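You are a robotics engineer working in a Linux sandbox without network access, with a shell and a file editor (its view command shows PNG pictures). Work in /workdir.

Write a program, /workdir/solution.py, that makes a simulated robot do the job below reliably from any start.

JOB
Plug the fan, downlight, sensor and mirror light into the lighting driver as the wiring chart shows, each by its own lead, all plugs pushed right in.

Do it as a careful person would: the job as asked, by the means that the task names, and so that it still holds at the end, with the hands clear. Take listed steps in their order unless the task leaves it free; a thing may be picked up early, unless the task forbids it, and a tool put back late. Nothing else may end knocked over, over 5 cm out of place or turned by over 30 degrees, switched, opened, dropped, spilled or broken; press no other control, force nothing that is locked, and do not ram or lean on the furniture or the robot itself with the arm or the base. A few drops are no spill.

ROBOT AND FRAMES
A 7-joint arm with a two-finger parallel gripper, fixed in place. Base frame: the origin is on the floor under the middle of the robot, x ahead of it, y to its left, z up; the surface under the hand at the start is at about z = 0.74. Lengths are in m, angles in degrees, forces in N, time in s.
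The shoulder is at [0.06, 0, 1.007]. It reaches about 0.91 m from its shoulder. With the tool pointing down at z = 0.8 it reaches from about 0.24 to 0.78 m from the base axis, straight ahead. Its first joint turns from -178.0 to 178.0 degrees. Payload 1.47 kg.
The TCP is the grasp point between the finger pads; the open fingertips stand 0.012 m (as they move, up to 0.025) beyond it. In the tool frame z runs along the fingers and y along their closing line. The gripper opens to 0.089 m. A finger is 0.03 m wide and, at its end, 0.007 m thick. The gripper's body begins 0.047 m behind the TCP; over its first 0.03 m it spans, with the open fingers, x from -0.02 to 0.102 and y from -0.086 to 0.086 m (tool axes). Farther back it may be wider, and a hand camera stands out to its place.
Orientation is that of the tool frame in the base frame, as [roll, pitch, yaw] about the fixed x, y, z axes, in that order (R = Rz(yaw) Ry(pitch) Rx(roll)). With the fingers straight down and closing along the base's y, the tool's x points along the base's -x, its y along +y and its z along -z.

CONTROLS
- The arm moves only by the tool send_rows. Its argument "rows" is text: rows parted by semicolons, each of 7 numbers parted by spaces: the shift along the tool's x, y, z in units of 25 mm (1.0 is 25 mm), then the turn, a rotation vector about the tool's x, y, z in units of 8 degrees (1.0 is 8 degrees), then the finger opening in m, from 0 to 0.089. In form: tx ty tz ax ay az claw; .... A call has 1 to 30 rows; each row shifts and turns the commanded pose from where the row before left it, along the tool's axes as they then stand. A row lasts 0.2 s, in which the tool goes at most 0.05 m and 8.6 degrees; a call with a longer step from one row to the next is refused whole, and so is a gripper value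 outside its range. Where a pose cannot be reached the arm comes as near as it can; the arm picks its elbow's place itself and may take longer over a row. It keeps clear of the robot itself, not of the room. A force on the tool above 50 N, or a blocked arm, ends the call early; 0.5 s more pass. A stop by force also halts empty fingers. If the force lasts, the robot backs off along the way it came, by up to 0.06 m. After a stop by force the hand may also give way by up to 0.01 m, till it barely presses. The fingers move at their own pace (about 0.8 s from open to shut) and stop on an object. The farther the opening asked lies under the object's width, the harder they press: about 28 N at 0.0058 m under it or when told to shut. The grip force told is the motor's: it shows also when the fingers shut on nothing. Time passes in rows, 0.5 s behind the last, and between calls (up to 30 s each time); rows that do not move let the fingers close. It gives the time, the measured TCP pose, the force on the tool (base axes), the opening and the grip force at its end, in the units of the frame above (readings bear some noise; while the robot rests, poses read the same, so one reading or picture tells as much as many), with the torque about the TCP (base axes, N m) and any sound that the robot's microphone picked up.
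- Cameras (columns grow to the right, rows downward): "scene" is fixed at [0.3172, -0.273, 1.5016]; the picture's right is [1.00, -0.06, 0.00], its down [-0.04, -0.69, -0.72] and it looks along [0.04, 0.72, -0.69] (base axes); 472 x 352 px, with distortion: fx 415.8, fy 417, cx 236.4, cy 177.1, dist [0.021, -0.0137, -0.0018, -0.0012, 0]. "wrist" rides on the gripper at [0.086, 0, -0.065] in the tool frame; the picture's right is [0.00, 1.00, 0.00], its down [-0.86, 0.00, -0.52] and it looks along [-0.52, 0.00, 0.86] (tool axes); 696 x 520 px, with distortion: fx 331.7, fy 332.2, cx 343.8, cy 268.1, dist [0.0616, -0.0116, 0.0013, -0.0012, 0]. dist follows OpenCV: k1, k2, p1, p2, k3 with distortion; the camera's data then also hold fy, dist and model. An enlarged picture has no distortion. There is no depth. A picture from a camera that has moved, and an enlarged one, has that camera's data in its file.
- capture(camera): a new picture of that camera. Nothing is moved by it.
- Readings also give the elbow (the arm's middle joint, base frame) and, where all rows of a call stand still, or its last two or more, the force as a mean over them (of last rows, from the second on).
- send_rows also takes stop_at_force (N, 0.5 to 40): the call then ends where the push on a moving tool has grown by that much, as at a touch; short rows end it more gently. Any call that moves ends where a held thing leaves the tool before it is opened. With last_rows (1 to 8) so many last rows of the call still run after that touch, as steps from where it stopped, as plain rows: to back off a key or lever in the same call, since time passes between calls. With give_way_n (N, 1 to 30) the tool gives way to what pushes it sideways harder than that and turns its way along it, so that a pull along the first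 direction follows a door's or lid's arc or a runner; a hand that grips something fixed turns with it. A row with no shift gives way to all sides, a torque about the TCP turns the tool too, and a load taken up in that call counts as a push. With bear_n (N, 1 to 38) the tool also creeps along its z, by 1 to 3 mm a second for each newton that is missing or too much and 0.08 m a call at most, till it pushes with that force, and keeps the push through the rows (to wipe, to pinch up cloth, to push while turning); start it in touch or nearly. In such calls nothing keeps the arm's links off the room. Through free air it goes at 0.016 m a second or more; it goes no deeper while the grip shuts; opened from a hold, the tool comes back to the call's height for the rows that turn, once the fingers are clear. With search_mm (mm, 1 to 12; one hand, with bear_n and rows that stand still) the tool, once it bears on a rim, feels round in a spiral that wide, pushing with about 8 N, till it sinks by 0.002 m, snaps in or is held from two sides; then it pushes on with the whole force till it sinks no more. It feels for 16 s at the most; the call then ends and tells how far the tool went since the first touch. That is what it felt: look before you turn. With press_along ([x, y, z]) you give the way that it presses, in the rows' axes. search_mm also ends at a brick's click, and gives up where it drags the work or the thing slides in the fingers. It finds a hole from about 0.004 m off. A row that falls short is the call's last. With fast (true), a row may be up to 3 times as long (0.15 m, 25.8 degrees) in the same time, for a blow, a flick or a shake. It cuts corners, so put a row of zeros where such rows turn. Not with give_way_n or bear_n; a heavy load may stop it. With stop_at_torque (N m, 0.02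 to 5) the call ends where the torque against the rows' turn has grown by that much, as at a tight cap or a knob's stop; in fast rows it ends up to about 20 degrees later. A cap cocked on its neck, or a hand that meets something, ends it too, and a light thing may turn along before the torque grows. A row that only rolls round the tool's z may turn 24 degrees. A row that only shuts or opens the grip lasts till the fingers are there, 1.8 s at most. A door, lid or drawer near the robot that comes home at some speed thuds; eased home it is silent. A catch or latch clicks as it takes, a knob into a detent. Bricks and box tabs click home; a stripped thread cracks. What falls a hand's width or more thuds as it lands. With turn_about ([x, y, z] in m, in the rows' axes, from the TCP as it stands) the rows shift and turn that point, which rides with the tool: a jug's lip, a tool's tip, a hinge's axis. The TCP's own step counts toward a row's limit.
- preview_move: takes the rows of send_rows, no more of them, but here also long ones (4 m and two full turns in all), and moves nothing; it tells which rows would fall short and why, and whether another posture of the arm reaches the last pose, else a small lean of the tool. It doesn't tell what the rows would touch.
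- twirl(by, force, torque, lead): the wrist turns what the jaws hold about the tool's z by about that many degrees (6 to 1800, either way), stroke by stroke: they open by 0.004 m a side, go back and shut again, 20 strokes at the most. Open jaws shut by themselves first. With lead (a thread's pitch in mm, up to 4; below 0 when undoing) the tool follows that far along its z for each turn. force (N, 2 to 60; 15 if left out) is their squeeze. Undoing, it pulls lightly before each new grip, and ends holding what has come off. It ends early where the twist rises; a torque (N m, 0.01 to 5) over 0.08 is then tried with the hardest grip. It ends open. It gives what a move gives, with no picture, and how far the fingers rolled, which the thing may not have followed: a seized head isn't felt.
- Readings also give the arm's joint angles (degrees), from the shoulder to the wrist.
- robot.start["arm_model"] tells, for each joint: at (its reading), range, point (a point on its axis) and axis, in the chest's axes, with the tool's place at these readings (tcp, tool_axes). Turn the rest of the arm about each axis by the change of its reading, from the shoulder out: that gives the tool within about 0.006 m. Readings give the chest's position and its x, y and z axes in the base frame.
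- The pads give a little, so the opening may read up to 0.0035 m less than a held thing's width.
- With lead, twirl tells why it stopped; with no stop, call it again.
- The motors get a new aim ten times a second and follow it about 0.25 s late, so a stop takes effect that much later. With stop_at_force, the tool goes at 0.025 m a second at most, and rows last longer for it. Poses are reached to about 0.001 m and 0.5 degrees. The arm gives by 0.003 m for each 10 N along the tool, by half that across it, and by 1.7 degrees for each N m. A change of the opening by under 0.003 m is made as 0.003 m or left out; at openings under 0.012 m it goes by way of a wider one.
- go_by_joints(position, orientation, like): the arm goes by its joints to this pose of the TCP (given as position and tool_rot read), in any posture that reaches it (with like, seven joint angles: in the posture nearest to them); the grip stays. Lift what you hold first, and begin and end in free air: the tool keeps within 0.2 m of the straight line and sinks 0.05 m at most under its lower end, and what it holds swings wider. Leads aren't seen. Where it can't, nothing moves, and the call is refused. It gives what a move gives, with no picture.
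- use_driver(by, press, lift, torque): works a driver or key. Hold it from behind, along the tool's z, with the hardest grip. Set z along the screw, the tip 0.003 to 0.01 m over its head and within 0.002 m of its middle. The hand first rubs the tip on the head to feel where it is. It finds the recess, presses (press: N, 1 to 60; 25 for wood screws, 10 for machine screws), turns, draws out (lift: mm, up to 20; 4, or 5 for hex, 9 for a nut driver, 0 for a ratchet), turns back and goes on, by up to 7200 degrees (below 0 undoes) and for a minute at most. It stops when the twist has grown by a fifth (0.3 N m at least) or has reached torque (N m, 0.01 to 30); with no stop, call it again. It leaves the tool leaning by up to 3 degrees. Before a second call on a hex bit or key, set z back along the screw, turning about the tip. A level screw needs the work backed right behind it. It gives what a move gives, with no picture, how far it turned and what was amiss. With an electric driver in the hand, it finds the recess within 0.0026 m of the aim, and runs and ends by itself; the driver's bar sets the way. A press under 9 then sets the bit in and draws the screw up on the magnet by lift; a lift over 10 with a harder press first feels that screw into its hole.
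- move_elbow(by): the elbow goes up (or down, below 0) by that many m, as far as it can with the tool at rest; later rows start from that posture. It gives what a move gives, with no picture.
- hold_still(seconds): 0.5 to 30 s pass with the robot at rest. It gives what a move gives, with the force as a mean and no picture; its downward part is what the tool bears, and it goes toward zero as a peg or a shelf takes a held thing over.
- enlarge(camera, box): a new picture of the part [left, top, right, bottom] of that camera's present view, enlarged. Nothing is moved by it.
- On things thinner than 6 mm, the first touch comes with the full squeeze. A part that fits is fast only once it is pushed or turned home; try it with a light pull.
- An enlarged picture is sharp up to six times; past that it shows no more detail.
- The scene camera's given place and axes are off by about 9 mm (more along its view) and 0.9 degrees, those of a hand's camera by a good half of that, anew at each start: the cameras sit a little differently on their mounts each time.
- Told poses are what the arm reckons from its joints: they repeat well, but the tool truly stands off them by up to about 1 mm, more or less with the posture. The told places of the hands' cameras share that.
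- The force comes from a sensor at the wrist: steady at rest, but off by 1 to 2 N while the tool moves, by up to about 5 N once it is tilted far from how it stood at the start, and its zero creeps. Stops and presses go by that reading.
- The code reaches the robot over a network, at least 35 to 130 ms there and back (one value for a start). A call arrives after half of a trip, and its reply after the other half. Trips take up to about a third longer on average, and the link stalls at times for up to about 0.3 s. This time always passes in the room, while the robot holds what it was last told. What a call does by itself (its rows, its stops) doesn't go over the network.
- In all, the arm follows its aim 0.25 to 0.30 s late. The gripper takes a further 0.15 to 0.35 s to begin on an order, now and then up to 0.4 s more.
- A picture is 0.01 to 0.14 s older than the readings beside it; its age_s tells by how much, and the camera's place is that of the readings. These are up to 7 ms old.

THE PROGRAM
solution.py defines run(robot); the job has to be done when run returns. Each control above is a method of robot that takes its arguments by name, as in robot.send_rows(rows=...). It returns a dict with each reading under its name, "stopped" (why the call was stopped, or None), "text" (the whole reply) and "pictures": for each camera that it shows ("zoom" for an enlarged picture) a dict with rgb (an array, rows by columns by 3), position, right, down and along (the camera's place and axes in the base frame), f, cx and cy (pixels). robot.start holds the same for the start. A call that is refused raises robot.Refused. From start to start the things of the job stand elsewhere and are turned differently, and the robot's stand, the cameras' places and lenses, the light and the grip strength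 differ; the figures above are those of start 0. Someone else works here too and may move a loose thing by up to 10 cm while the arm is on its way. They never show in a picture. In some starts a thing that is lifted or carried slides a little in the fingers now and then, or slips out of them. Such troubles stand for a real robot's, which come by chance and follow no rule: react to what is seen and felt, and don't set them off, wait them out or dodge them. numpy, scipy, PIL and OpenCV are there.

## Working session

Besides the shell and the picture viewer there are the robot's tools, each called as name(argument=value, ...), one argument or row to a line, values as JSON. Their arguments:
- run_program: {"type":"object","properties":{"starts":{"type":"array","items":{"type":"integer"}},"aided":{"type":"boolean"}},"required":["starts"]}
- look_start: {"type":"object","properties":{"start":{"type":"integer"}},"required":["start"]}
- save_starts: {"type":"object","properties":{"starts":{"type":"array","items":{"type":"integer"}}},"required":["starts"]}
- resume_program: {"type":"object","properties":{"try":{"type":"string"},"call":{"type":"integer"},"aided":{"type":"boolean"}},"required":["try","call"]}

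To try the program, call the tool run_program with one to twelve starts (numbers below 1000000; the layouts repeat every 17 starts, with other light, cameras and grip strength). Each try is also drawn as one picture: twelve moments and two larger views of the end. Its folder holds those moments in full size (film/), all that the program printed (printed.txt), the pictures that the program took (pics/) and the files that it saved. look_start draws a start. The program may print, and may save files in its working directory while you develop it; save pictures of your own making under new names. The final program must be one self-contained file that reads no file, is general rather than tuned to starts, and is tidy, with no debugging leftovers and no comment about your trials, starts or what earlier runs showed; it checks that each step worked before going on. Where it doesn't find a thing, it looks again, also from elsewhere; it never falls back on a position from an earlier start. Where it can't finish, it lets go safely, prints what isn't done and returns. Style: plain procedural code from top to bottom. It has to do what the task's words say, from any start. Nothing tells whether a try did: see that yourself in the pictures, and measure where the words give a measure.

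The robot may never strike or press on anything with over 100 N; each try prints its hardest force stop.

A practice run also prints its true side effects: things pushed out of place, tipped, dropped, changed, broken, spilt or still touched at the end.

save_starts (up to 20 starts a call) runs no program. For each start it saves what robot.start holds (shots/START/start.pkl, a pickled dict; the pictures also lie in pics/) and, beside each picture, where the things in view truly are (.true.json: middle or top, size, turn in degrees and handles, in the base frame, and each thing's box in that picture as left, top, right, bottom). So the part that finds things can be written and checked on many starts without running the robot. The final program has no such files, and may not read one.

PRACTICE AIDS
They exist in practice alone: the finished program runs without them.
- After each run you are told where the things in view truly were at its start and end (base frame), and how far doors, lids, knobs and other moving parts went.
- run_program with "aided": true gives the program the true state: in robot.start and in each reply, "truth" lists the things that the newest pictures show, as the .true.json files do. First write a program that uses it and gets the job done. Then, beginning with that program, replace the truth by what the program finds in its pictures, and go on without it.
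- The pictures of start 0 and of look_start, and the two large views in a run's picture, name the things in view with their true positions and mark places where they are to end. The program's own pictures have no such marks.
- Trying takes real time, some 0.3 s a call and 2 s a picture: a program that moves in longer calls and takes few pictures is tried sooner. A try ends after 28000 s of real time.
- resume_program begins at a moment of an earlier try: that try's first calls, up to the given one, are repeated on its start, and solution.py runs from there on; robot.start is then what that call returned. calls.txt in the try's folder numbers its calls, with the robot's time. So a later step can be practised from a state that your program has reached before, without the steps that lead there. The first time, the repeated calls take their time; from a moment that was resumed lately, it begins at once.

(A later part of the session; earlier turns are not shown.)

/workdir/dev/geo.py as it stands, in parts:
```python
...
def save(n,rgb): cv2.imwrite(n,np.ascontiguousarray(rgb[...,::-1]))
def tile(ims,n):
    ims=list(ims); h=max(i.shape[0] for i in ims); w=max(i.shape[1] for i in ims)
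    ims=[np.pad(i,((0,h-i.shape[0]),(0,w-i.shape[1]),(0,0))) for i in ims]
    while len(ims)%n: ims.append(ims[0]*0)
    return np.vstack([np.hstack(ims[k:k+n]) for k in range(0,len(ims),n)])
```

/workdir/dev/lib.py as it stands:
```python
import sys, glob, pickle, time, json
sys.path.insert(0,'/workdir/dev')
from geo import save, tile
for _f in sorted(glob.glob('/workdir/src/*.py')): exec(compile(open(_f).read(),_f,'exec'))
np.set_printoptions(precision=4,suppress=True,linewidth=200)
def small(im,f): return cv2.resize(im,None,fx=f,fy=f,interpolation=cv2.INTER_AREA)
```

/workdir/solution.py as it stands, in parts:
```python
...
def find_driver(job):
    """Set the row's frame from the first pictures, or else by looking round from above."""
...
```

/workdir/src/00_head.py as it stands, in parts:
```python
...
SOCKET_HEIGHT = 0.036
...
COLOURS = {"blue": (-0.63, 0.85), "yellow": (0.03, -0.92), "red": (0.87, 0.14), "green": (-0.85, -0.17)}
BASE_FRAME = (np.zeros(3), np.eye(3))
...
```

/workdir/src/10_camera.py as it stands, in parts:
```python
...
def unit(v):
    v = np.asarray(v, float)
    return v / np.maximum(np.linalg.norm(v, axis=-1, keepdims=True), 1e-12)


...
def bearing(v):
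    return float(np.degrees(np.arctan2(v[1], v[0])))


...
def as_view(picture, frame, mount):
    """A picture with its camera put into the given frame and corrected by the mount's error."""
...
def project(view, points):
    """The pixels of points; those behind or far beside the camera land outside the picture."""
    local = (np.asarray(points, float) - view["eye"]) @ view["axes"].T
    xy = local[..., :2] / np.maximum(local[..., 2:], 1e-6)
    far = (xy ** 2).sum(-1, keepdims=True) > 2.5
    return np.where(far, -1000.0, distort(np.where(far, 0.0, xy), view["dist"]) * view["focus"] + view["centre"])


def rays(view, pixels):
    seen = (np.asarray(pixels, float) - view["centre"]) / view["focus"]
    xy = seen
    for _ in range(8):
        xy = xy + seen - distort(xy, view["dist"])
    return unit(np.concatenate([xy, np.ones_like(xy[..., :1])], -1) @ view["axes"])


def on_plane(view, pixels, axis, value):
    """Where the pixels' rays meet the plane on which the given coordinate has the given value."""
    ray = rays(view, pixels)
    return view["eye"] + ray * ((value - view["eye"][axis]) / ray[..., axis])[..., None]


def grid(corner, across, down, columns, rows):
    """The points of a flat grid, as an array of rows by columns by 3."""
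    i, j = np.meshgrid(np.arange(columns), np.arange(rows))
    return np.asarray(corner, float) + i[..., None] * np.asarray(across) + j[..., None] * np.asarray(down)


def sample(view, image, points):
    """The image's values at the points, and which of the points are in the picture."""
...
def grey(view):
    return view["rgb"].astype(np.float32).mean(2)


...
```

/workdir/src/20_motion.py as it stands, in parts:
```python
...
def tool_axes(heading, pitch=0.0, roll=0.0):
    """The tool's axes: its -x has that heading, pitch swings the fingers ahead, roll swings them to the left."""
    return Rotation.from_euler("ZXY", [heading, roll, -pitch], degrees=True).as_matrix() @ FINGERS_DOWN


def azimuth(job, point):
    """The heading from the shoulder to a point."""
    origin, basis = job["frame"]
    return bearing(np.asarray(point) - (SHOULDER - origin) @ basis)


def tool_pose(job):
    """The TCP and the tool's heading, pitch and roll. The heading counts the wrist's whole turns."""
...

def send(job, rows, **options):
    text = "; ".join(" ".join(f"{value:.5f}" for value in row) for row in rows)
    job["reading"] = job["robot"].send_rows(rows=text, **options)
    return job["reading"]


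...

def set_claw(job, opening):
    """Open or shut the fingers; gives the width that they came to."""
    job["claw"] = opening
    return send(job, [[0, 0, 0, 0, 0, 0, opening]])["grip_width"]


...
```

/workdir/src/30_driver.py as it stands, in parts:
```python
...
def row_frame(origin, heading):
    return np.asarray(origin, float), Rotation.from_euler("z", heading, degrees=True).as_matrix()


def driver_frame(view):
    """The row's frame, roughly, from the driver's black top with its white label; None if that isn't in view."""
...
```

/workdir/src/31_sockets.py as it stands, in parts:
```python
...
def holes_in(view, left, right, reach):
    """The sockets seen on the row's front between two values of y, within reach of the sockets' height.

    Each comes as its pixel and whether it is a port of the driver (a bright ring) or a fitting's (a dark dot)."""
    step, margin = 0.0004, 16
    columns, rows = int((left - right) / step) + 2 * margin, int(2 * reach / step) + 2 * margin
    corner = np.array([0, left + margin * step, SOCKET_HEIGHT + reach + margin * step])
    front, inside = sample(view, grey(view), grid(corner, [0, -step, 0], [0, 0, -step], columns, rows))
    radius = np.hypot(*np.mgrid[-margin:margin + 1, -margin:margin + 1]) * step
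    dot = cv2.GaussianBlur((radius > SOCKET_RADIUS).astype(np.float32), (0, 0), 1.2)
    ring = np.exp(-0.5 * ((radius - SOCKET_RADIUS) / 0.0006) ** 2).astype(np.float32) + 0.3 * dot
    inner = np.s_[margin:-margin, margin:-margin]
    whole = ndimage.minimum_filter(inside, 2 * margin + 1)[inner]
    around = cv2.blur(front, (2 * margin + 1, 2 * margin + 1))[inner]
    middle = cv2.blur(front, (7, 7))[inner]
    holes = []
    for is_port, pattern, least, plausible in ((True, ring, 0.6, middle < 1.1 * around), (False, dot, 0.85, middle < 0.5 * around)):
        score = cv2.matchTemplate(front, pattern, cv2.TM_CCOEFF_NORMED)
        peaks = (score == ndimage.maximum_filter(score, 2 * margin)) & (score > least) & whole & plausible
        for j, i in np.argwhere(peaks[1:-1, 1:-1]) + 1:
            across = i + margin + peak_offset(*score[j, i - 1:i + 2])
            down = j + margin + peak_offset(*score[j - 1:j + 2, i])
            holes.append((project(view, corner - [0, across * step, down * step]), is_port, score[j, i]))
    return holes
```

View /workdir/view/a.png

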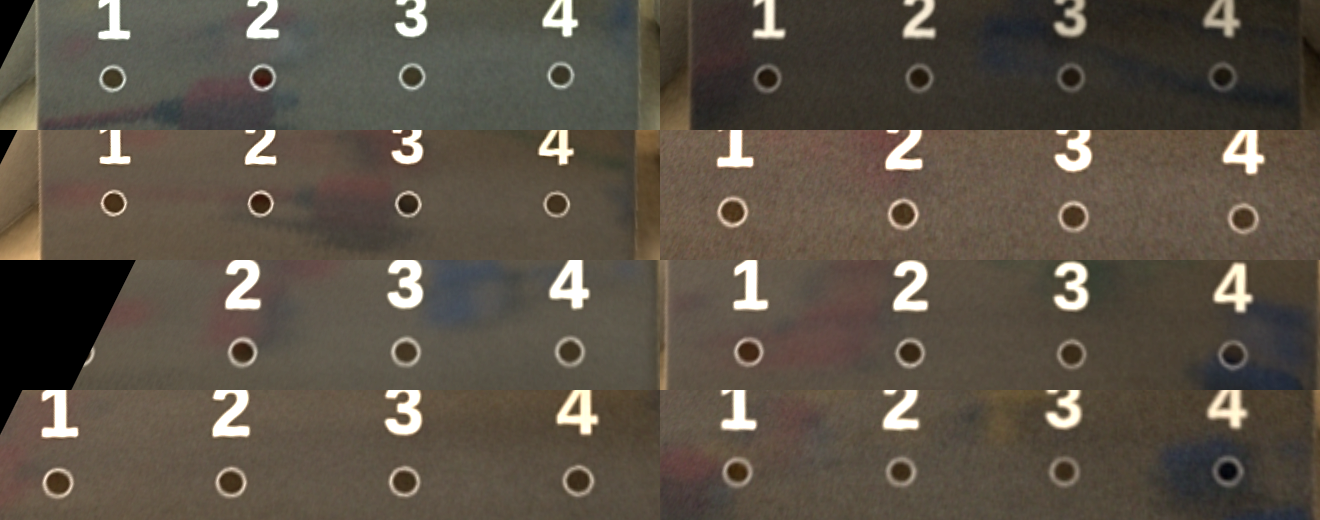

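```bash
cd /workdir; sed -i 's/, is_port, score\[j, i\]))/, is_port))/' src/31_sockets.py; cat >> src/31_sockets.py <<'EOF'
def gather_holes(job, pictures, with_ports):
    """The sightings of sockets in the pictures, from left to right in one group for each socket."""
    sightings = []
    for picture in pictures:
        view = as_view(picture, job["frame"], job["mount"])
        for pixel, is_port in holes_in(view, 0.5, -0.5, 0.02):
            if with_ports or not is_port:
                sightings.append({"picture": picture, "pixel": pixel, "is_port": is_port,
                                  "at": on_plane(view, pixel, 2, SOCKET_HEIGHT)})
    sightings.sort(key=lambda s: -s["at"][1])
    gaps = [k for k in range(1, len(sightings))
            if sightings[k - 1]["at"][1] - sightings[k]["at"][1] > (0.012 if with_ports else 0.04)]
    groups = [sightings[a:b] for a, b in zip([0] + gaps, gaps + [len(sightings)])]
    return [group for group in groups if len(group) >= 2]


def calibrate(job, groups):
    """Fit the camera's mount and the sockets' places to the sightings, and lay the row's frame through the sockets.

    Gives the median error in pixels."""
    def pixel_errors(x):
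        return np.concatenate([project(as_view(s["picture"], job["frame"], x[:6]), place) - s["pixel"]
                               for group, place in zip(groups, x[6:].reshape(-1, 3)) for s in group])

    def errors(x):
        places = x[6:].reshape(-1, 3)
        off_line = places[:, 0] - np.polyval(np.polyfit(places[:, 1], places[:, 0], 1), places[:, 1])
        return np.concatenate([pixel_errors(x), x[:3] / 0.015, x[3:6] / 0.03, off_line / 0.001,
                               (places[:, 2] - places[:, 2].mean()) / 0.001])

    guess = np.concatenate([job["mount"]] + [np.median([s["at"] for s in group], 0) for group in groups])
    x = least_squares(errors, guess, x_scale=0.001, loss="soft_l1").x
    error = float(np.median(np.abs(pixel_errors(x))))
    origin, basis = job["frame"]
    places = x[6:].reshape(-1, 3)
    ports = [place for place, group in zip(places, groups) if group[0]["is_port"]]
    slope, offset = np.polyfit(places[:, 1], places[:, 0], 1)
    middle = np.mean(ports, 0)[1] if len(ports) == 4 else 0.0
    new_origin = origin + basis @ [offset + slope * middle, middle, places[:, 2].mean() - SOCKET_HEIGHT]
    job["frame"] = row_frame(new_origin, bearing(basis @ [1.0, -slope, 0.0]))
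    job["mount"] = x[:6]
    job["sockets"] = [{"at": (origin + basis @ place - new_origin) @ job["frame"][1], "is_port": group[0]["is_port"],
                       "pictures": [s["picture"] for s in group]} for place, group in zip(places, groups)]
    return error


EOF
python3 -c "
exec(open('dev/lib.py').read())
J={}
for s in (0,1,2,4,7,10,12,16):
    o=pickle.load(open(f'runs/007_start{s}/log.pkl','rb'))
    job={'frame':driver_frame(as_view(o['views'][1][1],BASE_FRAME,np.zeros(6))),'mount':np.zeros(6)}
    pics=[p for n,p in o['views'][2:]]; t=time.time()
    for wp in (False,True):
        e=calibrate(job,gather_holes(job,pics,wp))
    print(s,round(e,2),job['frame'][0],round(bearing(job['frame'][1][:,0]),2),(job['mount'][:3]*1000).round(1),np.degrees(job['mount'][3:]).round(2),round(time.time()-t,1))
    print('   ',' '.join(str((k['at']*1000).round(1)) for k in job['sockets']))
    J[s]=(job,o)
pickle.dump(J,open('dev/J.pkl','wb'))
"
```

```text
0 0.21 [0.4128 0.471  0.7403] 45.12 [-2.6  1.1 -3.6] [-0.19 -0.12 -0.31] 2.0
    [ -0.2 325.6  36.2] [ -0.3 180.6  36.3] [ 0.1 69.4 35.9] [ 0.3 23.3 35.7] [  0.4 -23.2  35.7] [  0.3 -69.5  35.8] [  -0.2 -180.    36.1] [  -0.3 -324.2   36.3]
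1 0.17 [0.4131 0.4699 0.7413] 45.1 [-2.2 -0.  -0.8] [ 0.48 -0.09 -0.17] 1.8
    [ -0.2 325.2  36. ] [  0.  180.2  35.9] [ 0.1 69.  36. ] [ 0.2 23.  35.9] [  0.2 -23.1  35.9] [ -0.1 -68.9  36.2] [  -0.2 -180.    36.2] [  -0.1 -325.2   35.8]
2 0.16 [0.307  0.5061 0.7401] 45.03 [ 7.  -1.1 -6.5] [-0.3  -0.47  0.19] 1.8
    [  0.1 325.2  36. ] [ -0.1 180.2  36.1] [ 0.1 69.1 36. ] [-0.  22.9 36. ] [  0.  -23.   35.9] [ -0.  -69.   36.1] [  -0.3 -180.    36.2] [   0.2 -325.4   35.7]
4 0.09 [0.4135 0.5414 0.7398] 45.03 [ 4.5 -5.5  8.8] [0.4  0.48 0.69] 1.9
    [  0.  325.6  35.8] [  0.  180.2  35.8] [ 0.  69.1 35.9] [-0.1 23.  36. ] [ -0.1 -23.1  36.1] [  0.  -69.   36.1] [  -0.1 -180.1   36.2] [   0.1 -325.3   36.1]
7 0.12 [0.413  0.5411 0.7407] 45.0 [-1.9  0.7  5.5] [-0.15 -0.3  -0.  ] 1.7
    [ -0.3 180.3  35.9] [-0.2 69.3 36.1] [ 0.3 23.  35.7] [  0.2 -23.1  35.8] [  0.3 -69.2  36. ] [  -0.3 -179.9   36.3] [  -0.1 -324.8   36.1]
10 0.19 [0.3782 0.4345 0.7417] 44.92 [2.8 3.7 6.7] [0.45 0.17 0.29] 1.8
    [  0.3 325.3  35.3] [  0.1 179.8  35.8] [-0.3 68.9 36.2] [-0.2 22.9 36.1] [ -0. -23.  36.] [ -0.1 -68.9  36.2] [   0.  -179.9   36.2] [   0.2 -325.    36.2]
12 0.17 [0.4135 0.3997 0.7405] 44.98 [ 1.7 -3.6 11.3] [ 0.15 -0.51 -0.3 ] 1.7
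    [ -0.3 180.2  36.4] [ 0.1 69.2 36. ] [ 0.2 23.1 35.8] [  0.2 -23.1  35.8] [  0.1 -69.3  35.9] [  -0.2 -180.    36. ] [  -0.  -325.    35.9]
16 0.11 [0.5255 0.09   0.7402] 0.02 [-3.5 -4.3  3.5] [-0.05  0.04 -0.02] 2.0
    [  0.1 325.1  35.9] [  0.1 180.1  36. ] [-0.1 69.1 36. ] [-0. 23. 36.] [ -0.1 -23.   36.1] [  0.1 -69.1  36. ] [  -0.  -180.4   36. ] [   0.1 -326.1   36. ]
```

```bash
cd /workdir; cat > src/15_colour.py <<'EOF'
def chroma(rgb):
    """log(red / green) and log(blue / green): the same in light and shade."""
    smooth = cv2.GaussianBlur(rgb.astype(np.float32), (0, 0), 0.8) + 4
    return np.log(smooth[..., [0, 2]] / smooth[..., 1:2])


def colour_mask(job, view, colour):
    """Where the picture shows that lead's colour."""
    if colour not in view:
        tint = chroma(view["rgb"]) - job["table_colour"]
        for name, hue in COLOURS.items():
            hue = np.array(hue, np.float32) / np.dot(hue, hue)
            toward, aside = tint @ hue, np.abs(tint[..., 0] * hue[1] - tint[..., 1] * hue[0])
            view[name] = ((toward > 0.5) & (aside < 0.45 * toward)).astype(np.uint8)
    return view[colour]


EOF
cat > src/40_chart.py <<'EOF'
# ---------------------------------------------------------------- the wiring chart

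def lettering(patch, dark):
    """The word or digit in a patch, cut to its own bounds and scaled to one size; None if there is none."""
    ink = cv2.normalize(-patch if dark else patch, None, 0, 255, cv2.NORM_MINMAX).astype(np.uint8)
    mask = cv2.threshold(ink, 0, 1, cv2.THRESH_OTSU)[1]
    height, width = mask.shape
    letters = [(x, y, x + w, y + h) for x, y, w, h, _ in cv2.connectedComponentsWithStats(mask)[2][1:]
               if x > 0 and y > 0 and x + w < width and y + h < height and h > 0.25 * height]
    if not letters:
        return None
    (left, top), (right, bottom) = np.min(letters, 0)[:2], np.max(letters, 0)[2:]
    sign = cv2.resize(ink[top:bottom, left:right].astype(np.float32), (96 if dark else 16, 20), interpolation=cv2.INTER_AREA)
    sign = cv2.GaussianBlur(sign, (0, 0), 1.0).ravel()
    return unit(sign - sign.mean())


def socket_labels(job, socket):
    """The lettering over a socket, as each picture of it shows it."""
    step, width = 0.0004, 0.030 if socket["is_port"] else 0.088
    points = grid(socket["at"] + [0, width / 2, 0.031], [0, -step, 0], [0, 0, -step], int(width / step), 62)
    labels = []
    for picture in socket["pictures"]:
        view = as_view(picture, job["frame"], job["mount"])
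        patch, inside = sample(view, grey(view), points)
        labels.append(lettering(patch, not socket["is_port"]) if inside.all() else None)
    return [label for label in labels if label is not None]


def chart_rows(job, view):
    """For each colour, the digit to the left of its bar on the chart and the word to the right; None if not in view."""
    bars = {}
    for colour in COLOURS:
        count, parts, stats, _ = cv2.connectedComponentsWithStats(colour_mask(job, view, colour))
        if count < 2:
            return None
        pixels = np.argwhere(parts == 1 + stats[1:, cv2.CC_STAT_AREA].argmax())[:, ::-1].astype(float)
        middle = pixels.mean(0)
        way = np.linalg.svd(pixels - middle, full_matrices=False)[2][0]
        ends = middle + np.percentile((pixels - middle) @ way, [0.5, 99.5])[:, None] * way
        bars[colour] = ends[np.argsort(-rays(view, ends)[:, 1])]
    order = sorted(bars, key=lambda colour: -rays(view, bars[colour].mean(0))[2])
    sheet = np.array([[(0, row), (1, row)] for row in range(len(order))], float).reshape(-1, 2)
    to_picture = cv2.findHomography(sheet, np.concatenate([bars[colour] for colour in order]))[0]
    if to_picture is None:
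        return None

    def patch(left, right, row):
        spots = np.stack(np.meshgrid(np.arange(left, right, 0.004), row + np.arange(-0.38, 0.38, 0.012)), -1)
        pixels = cv2.perspectiveTransform(spots, to_picture).astype(np.float32)
        return cv2.remap(grey(view), pixels, None, cv2.INTER_CUBIC)

    rows = {colour: (lettering(patch(-0.30, -0.04, row), False), lettering(patch(1.02, 1.86, row), True))
            for row, colour in enumerate(order)}
    return None if any(sign is None for pair in rows.values() for sign in pair) else rows


def match_chart(job, rows):
    """For each colour, the port and the fitting's socket whose labels its row of the chart repeats; None if in doubt."""
    wiring = {colour: [] for colour in rows}
    for side, is_port in enumerate((True, False)):
        sockets = [s for s in job["sockets"] if s["is_port"] == is_port]
        labels = [socket_labels(job, s) for s in sockets]
        likeness = np.array([[max([label @ row[side] for label in seen], default=0.0) for seen in labels]
                             for row in rows.values()])
        DEBUG(likeness)
        for colour, alike, k in zip(rows, likeness, linear_sum_assignment(-likeness)[1]):
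            if alike[k] < max(0.6, alike.max()):
                return None
            wiring[colour].append(sockets[k])
    return wiring


EOF
python3 -c "
exec(open('dev/lib.py').read())
J=pickle.load(open('dev/J.pkl','rb'))
def DEBUG(l): print('  ',np.sort(l,1)[:,-1].round(2),np.sort(l,1)[:,-2].round(2),l.argmax(1))
ims=[]; L0=lettering
def lettering(p,d):
    ims.append(np.dstack([cv2.normalize(p,None,0,255,cv2.NORM_MINMAX).astype(np.uint8)]*3)); return L0(p,d)
for s,(job,o) in J.items():
    v=as_view(o['views'][1][1],job['frame'],job['mount'])
    t,ins=sample(v,chroma(v['rgb']),grid([-0.04,0.25,0],[0,-0.005,0],[-0.005,0,0],100,36)); job['table_colour']=np.median(t[ins],0)
    v=as_view(o['views'][0][1],job['frame'],job['mount']); ims=[]
    rows=chart_rows(job,v); print(s,job['table_colour'],rows is not None)
    if rows: w=match_chart(job,rows); print('  ',w and {c:[round(k['at'][1],2) for k in v] for c,v in w.items()})
    if s==1: save('view/a.png',tile(ims,8))
pickle.dump(J,open('dev/J.pkl','wb'))
"
```

```text
0 [ 0.1052 -0.3664] False
1 [ 0.2052 -0.4148] False
2 [ 0.2397 -0.4372] False
4 [ 0.2644 -0.422 ] False
7 [ 0.1886 -0.4056] False
10 [ 0.2159 -0.4109] False
12 [ 0.243  -0.4296] False
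16 [ 0.2191 -0.4072] False
```

View /workdir/view/a.png

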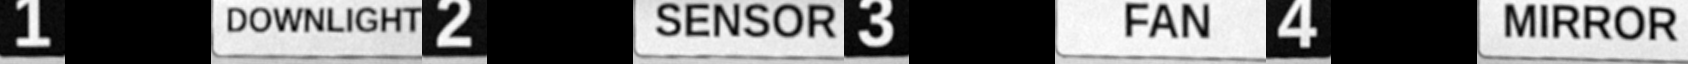

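```bash
cd /workdir; sed -i 's/row + np.arange(-0.38, 0.38, 0.012)/row + np.arange(-0.53, 0.25, 0.012)/; s/patch(1.02, 1.86, row)/patch(1.03, 1.90, row)/' src/40_chart.py
cat > dev/t_chart.py <<'EOF'
exec(open('dev/lib.py').read())
J=pickle.load(open('dev/J.pkl','rb'))
def DEBUG(l): print('  ',np.sort(l,1)[:,-1].round(2),np.sort(l,1)[:,-2].round(2),l.argmax(1))
ims=[]; L0=lettering
def lettering(p,d):
    ims.append(np.dstack([cv2.normalize(p,None,0,255,cv2.NORM_MINMAX).astype(np.uint8)]*3)); return L0(p,d)
for s,(job,o) in J.items():
    v=as_view(o['views'][0][1],job['frame'],job['mount']); ims=[]
    rows=chart_rows(job,v); print(s,job['table_colour'],rows is not None)
    if rows: w=match_chart(job,rows); print('  ',w and {c:[float(round(k['at'][1],2)) for k in v] for c,v in w.items()})
    if s==1: save('view/a.png',tile(ims,8))
EOF
python3 dev/t_chart.py
```

```text
0 [ 0.1052 -0.3664] True
   [1.   0.99 0.97 0.99] [0.43 0.59 0.55 0.11] [0 1 2 3]
   [0.95 0.97 0.97 0.94] [0.16 0.19 0.13 0.15] [1 2 0 3]
   {'blue': [0.07, 0.18], 'yellow': [0.02, -0.18], 'red': [-0.02, 0.33], 'green': [-0.07, -0.32]}
1 [ 0.2052 -0.4148] True
   [1.   0.99 0.98 0.99] [0.48 0.53 0.57 0.18] [0 1 2 3]
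   [0.95 0.93 0.98 0.93] [0.14 0.2  0.13 0.17] [1 2 0 3]
   {'blue': [0.07, 0.18], 'yellow': [0.02, -0.18], 'red': [-0.02, 0.33], 'green': [-0.07, -0.33]}
2 [ 0.2397 -0.4372] True
   [1.   1.   0.98 0.99] [0.49 0.57 0.59 0.26] [0 1 2 3]
   [0.95 0.96 0.98 0.94] [0.13 0.13 0.13 0.17] [1 2 0 3]
   {'blue': [0.07, 0.18], 'yellow': [0.02, -0.18], 'red': [-0.02, 0.33], 'green': [-0.07, -0.33]}
4 [ 0.2644 -0.422 ] True
   [1.   1.   0.96 0.99] [0.44 0.51 0.57 0.17] [0 1 2 3]
   [0.9  0.93 0.96 0.85] [0.15 0.25 0.11 0.15] [1 2 0 3]
   {'blue': [0.07, 0.18], 'yellow': [0.02, -0.18], 'red': [-0.02, 0.33], 'green': [-0.07, -0.33]}
7 [ 0.1886 -0.4056] True
   [0.99 0.99 0.99 0.99] [0.43 0.54 0.56 0.12] [0 1 2 3]
   [0.95 0.93 0.11 0.87] [0.12 0.2  0.09 0.2 ] [0 1 0 2]
   None
10 [ 0.2159 -0.4109] True
   [1.   0.99 0.99 0.99] [0.58 0.56 0.56 0.1 ] [0 1 2 3]
   [0.95 0.93 0.98 0.9 ] [0.14 0.22 0.11 0.17] [1 2 0 3]
   {'blue': [0.07, 0.18], 'yellow': [0.02, -0.18], 'red': [-0.02, 0.33], 'green': [-0.07, -0.32]}
12 [ 0.243  -0.4296] True
   [0.99 0.99 0.99 0.98] [0.56 0.55 0.56 0.19] [0 1 2 3]
   [0.93 0.98 0.1  0.93] [0.15 0.25 0.08 0.17] [0 1 0 2]
   None
16 [ 0.2191 -0.4072] True
   [0.99 0.99 0.99 0.99] [0.46 0.56 0.57 0.14] [0 1 2 3]
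   [0.94 0.96 0.99 0.92] [0.14 0.18 0.11 0.19] [1 2 0 3]
   {'blue': [0.07, 0.18], 'yellow': [0.02, -0.18], 'red': [-0.02, 0.33], 'green': [-0.07, -0.33]}
```

View /workdir/view/a.png

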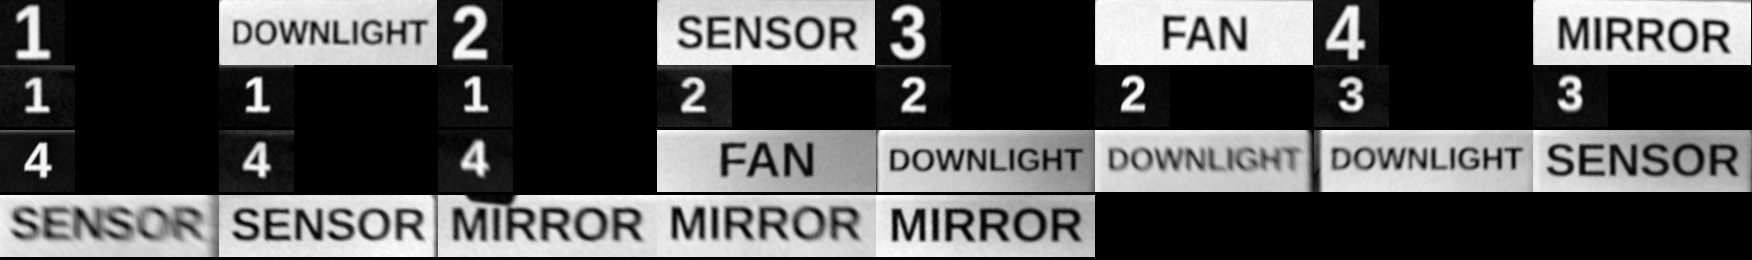

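```bash
cd /workdir; sed -i 's/row + np.arange(-0.53, 0.25, 0.012)/row + np.arange(-0.55, 0.27, 0.012)/; /DEBUG(likeness)/d' src/40_chart.py
python3 - <<'EOF'
s=open('src/20_motion.py').read()
a=s.index('def send('); b=s.index('def set_claw')
s=s[:a]+'''def rows_between(job, start, end, step, turn_step):
    """The rows of a straight move from one position and set of angles to another."""
    shift, turn = np.subtract(end[0], start[0]), np.subtract(end[1], start[1])
    count = int(np.ceil(max(np.linalg.norm(shift) / step, np.abs(turn).sum() / turn_step, 1.0)))
    axes = [tool_axes(*(start[1] + turn * k / count)) for k in range(count + 1)]
    return [[*(shift / count @ a / 0.025), *(Rotation.from_matrix(a.T @ b).as_rotvec(degrees=True) / 8.0), job["claw"]]
            for a, b in zip(axes, axes[1:])]


def as_text(rows):
    return "; ".join(" ".join(f"{value:.5f}" for value in row) for row in rows)


def send(job, rows, **options):
    job["reading"] = job["robot"].send_rows(rows=as_text(rows), **options)
    return job["reading"]


def move(job, position, angles=None, step=0.04, **options):
    """Go in a straight line to a position and to a heading, pitch and roll. Tells whether the tool got there."""
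    start = tool_pose(job)
    angles = start[1] if angles is None else angles
    rows = rows_between(job, start, (position, angles), step, 8.0)
    for first in range(0, len(rows), 30):
        reading = send(job, rows[first:first + 30], **options)
        if reading["stopped"] or "out of reach" in reading["text"]:
            break
    reached, reached_angles = tool_pose(job)
    return (not reading["stopped"] and np.linalg.norm(reached - position) < 0.004
            and np.abs(reached_angles - angles).max() < 3.0)


def within_reach(job, poses):
    """Whether the arm could go through these poses from where it stands."""
    poses = [tool_pose(job)] + list(poses)
    rows = [row for a, b in zip(poses, poses[1:]) for row in rows_between(job, a, b, 0.25, 45.0)]
    return job["robot"].preview_move(rows=as_text(rows))


'''+s[b:]
open('src/20_motion.py','w').write(s)
EOF
cat > dev/run_reach.py <<'EOF'
import time
def run(robot):
    job={'robot':robot,'reading':robot.start,'frame':BASE_FRAME,'mount':np.zeros(6),'claw':0.03}
    find_driver(job); f=open('reach.txt','w')
    move(job,[-0.12,0,0.2],(-60,0,0)); job['frame']=driver_frame(as_view(robot.start['pictures']['scene'],BASE_FRAME,np.zeros(6)))
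    o=job['frame'][0]; print(o)
    true={4:[0.4135,0.5414,0.74],16:[0.5255,0.09,0.74],12:[0.4135,0.3997,0.74]}
    job['frame']=(np.array(min(true.values(),key=lambda t:np.linalg.norm(o-t))),job['frame'][1])
    shown=set()
    for k in (0,-360):
        move(job,[-0.12,0,0.1],(-90 if k==0 else -270,0,0))
        for y in (0.325,0.18,0.069,-0.069,-0.18,-0.325):
            out=f'{k} y={y} az={azimuth(job,[-0.02,y,0]):.0f}: '
            for pitch in (0,10,20):
                for roll in (-15,0,15):
                    t=time.time(); r=within_reach(job,[([-0.06,y,0.08],(k,pitch,roll)),([-0.02,y,0.055],(k,pitch,roll))])
                    key=r['text'][:12]
                    if key not in shown: shown.add(key); print({a:b for a,b in r.items() if a!='truth'},time.time()-t,file=f)
                    out+=('.' if 'short' in r['text'] else 'Y')
                out+=' '
            print(out,file=f)
    f.close()
EOF
cat src/00* src/10* src/20* src/30* dev/run_reach.py > solution.py
```

```text
(no output)
```

run_program(
  starts=[4,16],
  aided=true,
)

```text
start 4: the program ran to its end; ended at 31 s after 111 calls; force stops 0; side effects: none; picture: runs/008_start4/film.png
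truly, at the start (base frame, m): blue lead middle [0.603, 0.293, 0.744]; blue plug middle [0.496, 0.387, 0.747], turned 133.0 degrees; blue plug middle [0.525, 0.419, 0.747], turned 152.0 degrees; yellow lead middle [0.181, 0.583, 0.744]; yellow plug middle [0.22, 0.441, 0.747], turned 75.0 degrees; yellow plug middle [0.258, 0.459, 0.747], turned -65.0 degrees; red lead middle [0.174, 0.55, 0.744]; red plug middle [0.302, 0.48, 0.747], turned 160.0 degrees; red plug middle [0.32, 0.52, 0.747], turned -15.0 degrees; green lead middle [0.564, 0.25, 0.743]; green plug middle [0.437, 0.325, 0.747], turned -71.0 degrees; green plug middle [0.465, 0.359, 0.747], turned -122.0 degrees
truly, at the end (base frame, m): yellow lead middle [0.181, 0.583, 0.744]; yellow plug middle [0.22, 0.441, 0.747], turned 75.0 degrees; yellow plug middle [0.258, 0.459, 0.747], turned -65.0 degrees; red lead middle [0.174, 0.55, 0.744]; red plug middle [0.302, 0.48, 0.747], turned 160.0 degrees; red plug middle [0.32, 0.52, 0.747], turned -15.0 degrees; green lead middle [0.564, 0.25, 0.743]; green plug middle [0.437, 0.325, 0.747], turned -71.0 degrees; wiring chart middle [0.638, 0.669, 0.873], turned -64.0 degrees
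[0.41841243 0.55841243 0.74      ]

start 16: the program ran to its end; ended at 22 s after 111 calls; force stops 0; side effects: none; picture: runs/008_start16/film.png
truly, at the start (base frame, m): blue lead middle [0.45, -0.13, 0.745]; blue plug middle [0.473, 0.015, 0.747], turned -67.0 degrees; blue plug middle [0.514, 0.003, 0.747], turned 4.0 degrees; yellow lead middle [0.426, 0.232, 0.745]; yellow plug middle [0.388, 0.093, 0.747], turned 56.0 degrees; yellow plug middle [0.431, 0.086, 0.747], turned 30.0 degrees; red lead middle [0.401, 0.325, 0.743]; red plug middle [0.441, 0.184, 0.747], turned -9.0 degrees; red plug middle [0.481, 0.202, 0.747], turned 113.0 degrees; green lead middle [0.421, -0.131, 0.744]; green plug middle [0.312, -0.032, 0.747], turned -91.0 degrees; green plug middle [0.348, -0.004, 0.747], turned -139.0 degrees; wiring chart middle [0.802, 0.155, 0.873], turned -89.0 degrees
truly, at the end (base frame, m): blue lead middle [0.45, -0.13, 0.745]; blue plug middle [0.473, 0.015, 0.747], turned -67.0 degrees; blue plug middle [0.514, 0.003, 0.747], turned 4.0 degrees; yellow lead middle [0.426, 0.232, 0.745]; yellow plug middle [0.388, 0.093, 0.747], turned 56.0 degrees; yellow plug middle [0.431, 0.086, 0.747], turned 30.0 degrees; red lead middle [0.401, 0.325, 0.743]; red plug middle [0.441, 0.184, 0.747], turned -9.0 degrees; red plug middle [0.481, 0.202, 0.747], turned 113.0 degrees; green lead middle [0.421, -0.131, 0.744]; green plug middle [0.312, -0.032, 0.747], turned -91.0 degrees; green plug middle [0.348, -0.004, 0.747], turned -139.0 degrees; wiring chart middle [0.802, 0.155, 0.873], turned -89.0 degrees
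[0.5165 0.092  0.74  ]
```

```bash
cd /workdir; cat runs/008*/reach.txt
```

```text
{'stopped': None, 'text': 'every row is in reach', 'every row is in reach': '', 'pictures': {}} 0.09366679191589355
0 y=0.325 az=43: YYY YYY YYY 
0 y=0.18 az=31: YYY YYY YYY 
0 y=0.069 az=20: YYY YYY YYY 
0 y=-0.069 az=3: YYY YYY YYY 
0 y=-0.18 az=-11: YYY YYY YYY 
0 y=-0.325 az=-28: YYY YYY YYY 
{'stopped': None, 'text': 'would fall short: row 3, 4 (row 3: joint 7 at its end (1 is at the shoulder); short by 0.037 m and 11.0 degrees; another posture of the arm reaches the last pose)', 'would fall short': 'row 3, 4 (row 3: joint 7 at its end (1 is at the shoulder); short by 0.037 m and 11.0 degrees; another posture of the arm reaches the last pose)', 'pictures': {}} 0.901512622833252
-360 y=0.325 az=43: ... ... ... 
-360 y=0.18 az=31: YYY YYY .YY 
-360 y=0.069 az=20: YYY YYY YYY 
-360 y=-0.069 az=3: YYY YYY YYY 
-360 y=-0.18 az=-11: YYY YYY YYY 
-360 y=-0.325 az=-28: YYY YYY YYY 
{'stopped': None, 'text': 'would fall short: row 3, 4 (row 3: the arm is stretched; short by 0.074 m and 20.0 degrees; no clear posture reaches the last pose from here)', 'would fall short': 'row 3, 4 (row 3: the arm is stretched; short by 0.074 m and 20.0 degrees; no clear posture reaches the last pose from here)', 'pictures': {}} 0.45383310317993164
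{'stopped': None, 'text': 'every row is in reach', 'every row is in reach': '', 'pictures': {}} 0.11431193351745605
0 y=0.325 az=37: ... ..Y .YY 
0 y=0.18 az=27: YYY YYY YYY 
0 y=0.069 az=18: YYY YYY YYY 
0 y=-0.069 az=6: YYY YYY YYY 
0 y=-0.18 az=-4: YYY YYY YYY 
0 y=-0.325 az=-17: YYY YYY YYY 
-360 y=0.325 az=37: ... ... ... 
-360 y=0.18 az=27: ..Y ..Y ..Y 
-360 y=0.069 az=18: YYY .YY .YY 
-360 y=-0.069 az=6: YYY YYY YYY 
-360 y=-0.18 az=-4: YYY YYY YYY 
-360 y=-0.325 az=-17: YYY YYY YYY 
```

```bash
cd /workdir && ls -R src dev | head -60 && cat src/00_head.py src/10_camera.py src/15_colour.py src/20_motion.py
```

```text
dev:
J.pkl
ba0.py
col0.py
geo.py
head.py
lib.py
plug0.py
run_reach.py
run_survey.py
t_chart.py
t_driver.py
x5.pkl

src:
00_head.py
10_camera.py
15_colour.py
20_motion.py
30_driver.py
31_sockets.py
40_chart.py
"""Wire four fittings to the lighting driver, each by the lead that the wiring chart names.

Most of the work is done in the row's frame: its origin is on the table under the middle of the driver's
front, x points into the sockets, y to the left along the row of boxes, and z up. A plug is held from
above with its pin along the tool's -x, so that the hand camera looks over it at the socket.
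"""
import itertools

import cv2
import numpy as np
from scipy import ndimage
from scipy.optimize import least_squares, linear_sum_assignment
from scipy.spatial.transform import Rotation

# The robot and the parts (m).
TABLE_Z = 0.74
SHOULDER = np.array([0.06, 0.0, 1.007])
WIDE_OPEN = 0.089
FINGERTIP = 0.025                       # beyond the TCP, with the fingers nearly shut
BOX_HEIGHT = 0.070
SOCKET_HEIGHT = 0.036
SOCKET_RADIUS = 0.0036
DRIVER_TOP = (0.095, 0.185)
DRIVER_LABEL = (0.041, 0.100)
PLUG_HALF = np.array([0.015, 0.007, 0.007])
PLUG_ROUNDING = 0.003
PIN_LENGTH = 0.010
CABLE_WIDTH = 0.004

# The leads' colours: log(red / green) and log(blue / green), less those of the table.
COLOURS = {"blue": (-0.63, 0.85), "yellow": (0.03, -0.92), "red": (0.87, 0.14), "green": (-0.85, -0.17)}

BASE_FRAME = (np.zeros(3), np.eye(3))
FINGERS_DOWN = np.diag([-1.0, 1.0, -1.0])


# ---------------------------------------------------------------- camera geometry

def unit(v):
    v = np.asarray(v, float)
    return v / np.maximum(np.linalg.norm(v, axis=-1, keepdims=True), 1e-12)


def level(heading):
    """The level unit vector of a heading in degrees."""
    return np.array([np.cos(np.radians(heading)), np.sin(np.radians(heading)), 0.0])


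def bearing(v):
    return float(np.degrees(np.arctan2(v[1], v[0])))


def wrap(angle):
    return (angle + 180.0) % 360.0 - 180.0


def as_view(picture, frame, mount):
    """A picture with its camera put into the given frame and corrected by the mount's error."""
    origin, basis = frame
    axes = np.array([picture["right"], picture["down"], picture["along"]], float)
    left, _, right = np.linalg.svd(axes)
    axes = left @ right @ basis
    eye = (np.asarray(picture["position"], float) - origin) @ basis + mount[:3] @ axes
    return {"told": picture, "rgb": np.asarray(picture["rgb"])[..., :3], "eye": eye,
            "axes": Rotation.from_rotvec(mount[3:]).as_matrix() @ axes,
            "focus": np.array([picture["f"], picture.get("fy", picture["f"])], float),
            "centre": np.array([picture["cx"], picture["cy"]], float),
            "dist": np.asarray(picture.get("dist", np.zeros(5)), float)}


def distort(xy, dist):
    k1, k2, p1, p2, k3 = dist
    x, y = xy[..., 0], xy[..., 1]
    r2 = x * x + y * y
    gain = 1 + r2 * (k1 + r2 * (k2 + r2 * k3))
    return np.stack([x * gain + 2 * p1 * x * y + p2 * (r2 + 2 * x * x),
                     y * gain + 2 * p2 * x * y + p1 * (r2 + 2 * y * y)], -1)


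def project(view, points):
    """The pixels of points; those behind or far beside the camera land outside the picture."""
    local = (np.asarray(points, float) - view["eye"]) @ view["axes"].T
    xy = local[..., :2] / np.maximum(local[..., 2:], 1e-6)
    far = (xy ** 2).sum(-1, keepdims=True) > 2.5
    return np.where(far, -1000.0, distort(np.where(far, 0.0, xy), view["dist"]) * view["focus"] + view["centre"])


def rays(view, pixels):
    seen = (np.asarray(pixels, float) - view["centre"]) / view["focus"]
    xy = seen
    for _ in range(8):
        xy = xy + seen - distort(xy, view["dist"])
    return unit(np.concatenate([xy, np.ones_like(xy[..., :1])], -1) @ view["axes"])


def on_plane(view, pixels, axis, value):
    """Where the pixels' rays meet the plane on which the given coordinate has the given value."""
    ray = rays(view, pixels)
    return view["eye"] + ray * ((value - view["eye"][axis]) / ray[..., axis])[..., None]


def grid(corner, across, down, columns, rows):
    """The points of a flat grid, as an array of rows by columns by 3."""
    i, j = np.meshgrid(np.arange(columns), np.arange(rows))
    return np.asarray(corner, float) + i[..., None] * np.asarray(across) + j[..., None] * np.asarray(down)


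def sample(view, image, points):
    """The image's values at the points, and which of the points are in the picture."""
    uv = project(view, points).astype(np.float32)
    height, width = image.shape[:2]
    inside = (uv[..., 0] >= 0) & (uv[..., 1] >= 0) & (uv[..., 0] <= width - 1) & (uv[..., 1] <= height - 1)
    if image.ndim == 3:
        return cv2.remap(image, uv[..., 0], uv[..., 1], cv2.INTER_LINEAR), inside
    return ndimage.map_coordinates(image, [uv[..., 1], uv[..., 0]], np.float32, order=1), inside


def grey(view):
    return view["rgb"].astype(np.float32).mean(2)


def disc(diameter):
    size = max(1, int(round(diameter))) | 1
    return cv2.getStructuringElement(cv2.MORPH_ELLIPSE, (size, size))


def chroma(rgb):
    """log(red / green) and log(blue / green): the same in light and shade."""
    smooth = cv2.GaussianBlur(rgb.astype(np.float32), (0, 0), 0.8) + 4
    return np.log(smooth[..., [0, 2]] / smooth[..., 1:2])


def colour_mask(job, view, colour):
    """Where the picture shows that lead's colour."""
    if colour not in view:
        tint = chroma(view["rgb"]) - job["table_colour"]
        for name, hue in COLOURS.items():
            hue = np.array(hue, np.float32) / np.dot(hue, hue)
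            toward, aside = tint @ hue, np.abs(tint[..., 0] * hue[1] - tint[..., 1] * hue[0])
            view[name] = ((toward > 0.5) & (aside < 0.45 * toward)).astype(np.uint8)
    return view[colour]


# ---------------------------------------------------------------- moving and looking

def tool_axes(heading, pitch=0.0, roll=0.0):
    """The tool's axes: its -x has that heading, pitch swings the fingers ahead, roll swings them to the left."""
    return Rotation.from_euler("ZXY", [heading, roll, -pitch], degrees=True).as_matrix() @ FINGERS_DOWN


def azimuth(job, point):
    """The heading from the shoulder to a point."""
    origin, basis = job["frame"]
    return bearing(np.asarray(point) - (SHOULDER - origin) @ basis)


def tool_pose(job):
    """The TCP and the tool's heading, pitch and roll. The heading counts the wrist's whole turns."""
    origin, basis = job["frame"]
    reading = job["reading"]
    position = (np.array(reading["position"], float) - origin) @ basis
    axes = basis.T @ Rotation.from_euler("xyz", reading["tool_rot"], degrees=True).as_matrix()
    heading, roll, pitch = Rotation.from_matrix(axes @ FINGERS_DOWN).as_euler("ZXY", degrees=True)
    by_wrist = azimuth(job, position) - 180.0 - reading["joint angles"][6]
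    return position, np.array([by_wrist + wrap(heading - by_wrist), -pitch, roll])


def rows_between(job, start, end, step, turn_step):
    """The rows of a straight move from one position and set of angles to another."""
    shift, turn = np.subtract(end[0], start[0]), np.subtract(end[1], start[1])
    count = int(np.ceil(max(np.linalg.norm(shift) / step, np.abs(turn).sum() / turn_step, 1.0)))
    axes = [tool_axes(*(start[1] + turn * k / count)) for k in range(count + 1)]
    return [[*(shift / count @ a / 0.025), *(Rotation.from_matrix(a.T @ b).as_rotvec(degrees=True) / 8.0), job["claw"]]
            for a, b in zip(axes, axes[1:])]


def as_text(rows):
    return "; ".join(" ".join(f"{value:.5f}" for value in row) for row in rows)


def send(job, rows, **options):
    job["reading"] = job["robot"].send_rows(rows=as_text(rows), **options)
    return job["reading"]


def move(job, position, angles=None, step=0.04, **options):
    """Go in a straight line to a position and to a heading, pitch and roll. Tells whether the tool got there."""
    start = tool_pose(job)
    angles = start[1] if angles is None else angles
    rows = rows_between(job, start, (position, angles), step, 8.0)
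    for first in range(0, len(rows), 30):
        reading = send(job, rows[first:first + 30], **options)
        if reading["stopped"] or "out of reach" in reading["text"]:
            break
    reached, reached_angles = tool_pose(job)
    return (not reading["stopped"] and np.linalg.norm(reached - position) < 0.004
            and np.abs(reached_angles - angles).max() < 3.0)


def within_reach(job, poses):
    """Whether the arm could go through these poses from where it stands."""
    poses = [tool_pose(job)] + list(poses)
    rows = [row for a, b in zip(poses, poses[1:]) for row in rows_between(job, a, b, 0.25, 45.0)]
    return job["robot"].preview_move(rows=as_text(rows))


def set_claw(job, opening):
    """Open or shut the fingers; gives the width that they came to."""
    job["claw"] = opening
    return send(job, [[0, 0, 0, 0, 0, 0, opening]])["grip_width"]


def look(job, camera="wrist", box=None):
    if box is None:
        picture = job["robot"].capture(camera=camera)["pictures"][camera]
    else:
        picture = job["robot"].enlarge(camera=camera, box=[int(v) for v in box])["pictures"]["zoom"]
    return as_view(picture, job["frame"], job["mount"] if camera == "wrist" else np.zeros(6))


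def look_from(job, eye, angles):
    """Put the hand camera at that place, with the tool at those angles, and take a picture."""
    move(job, np.asarray(eye, float) - tool_axes(*angles) @ job["eye"], angles)
    return look(job)
```

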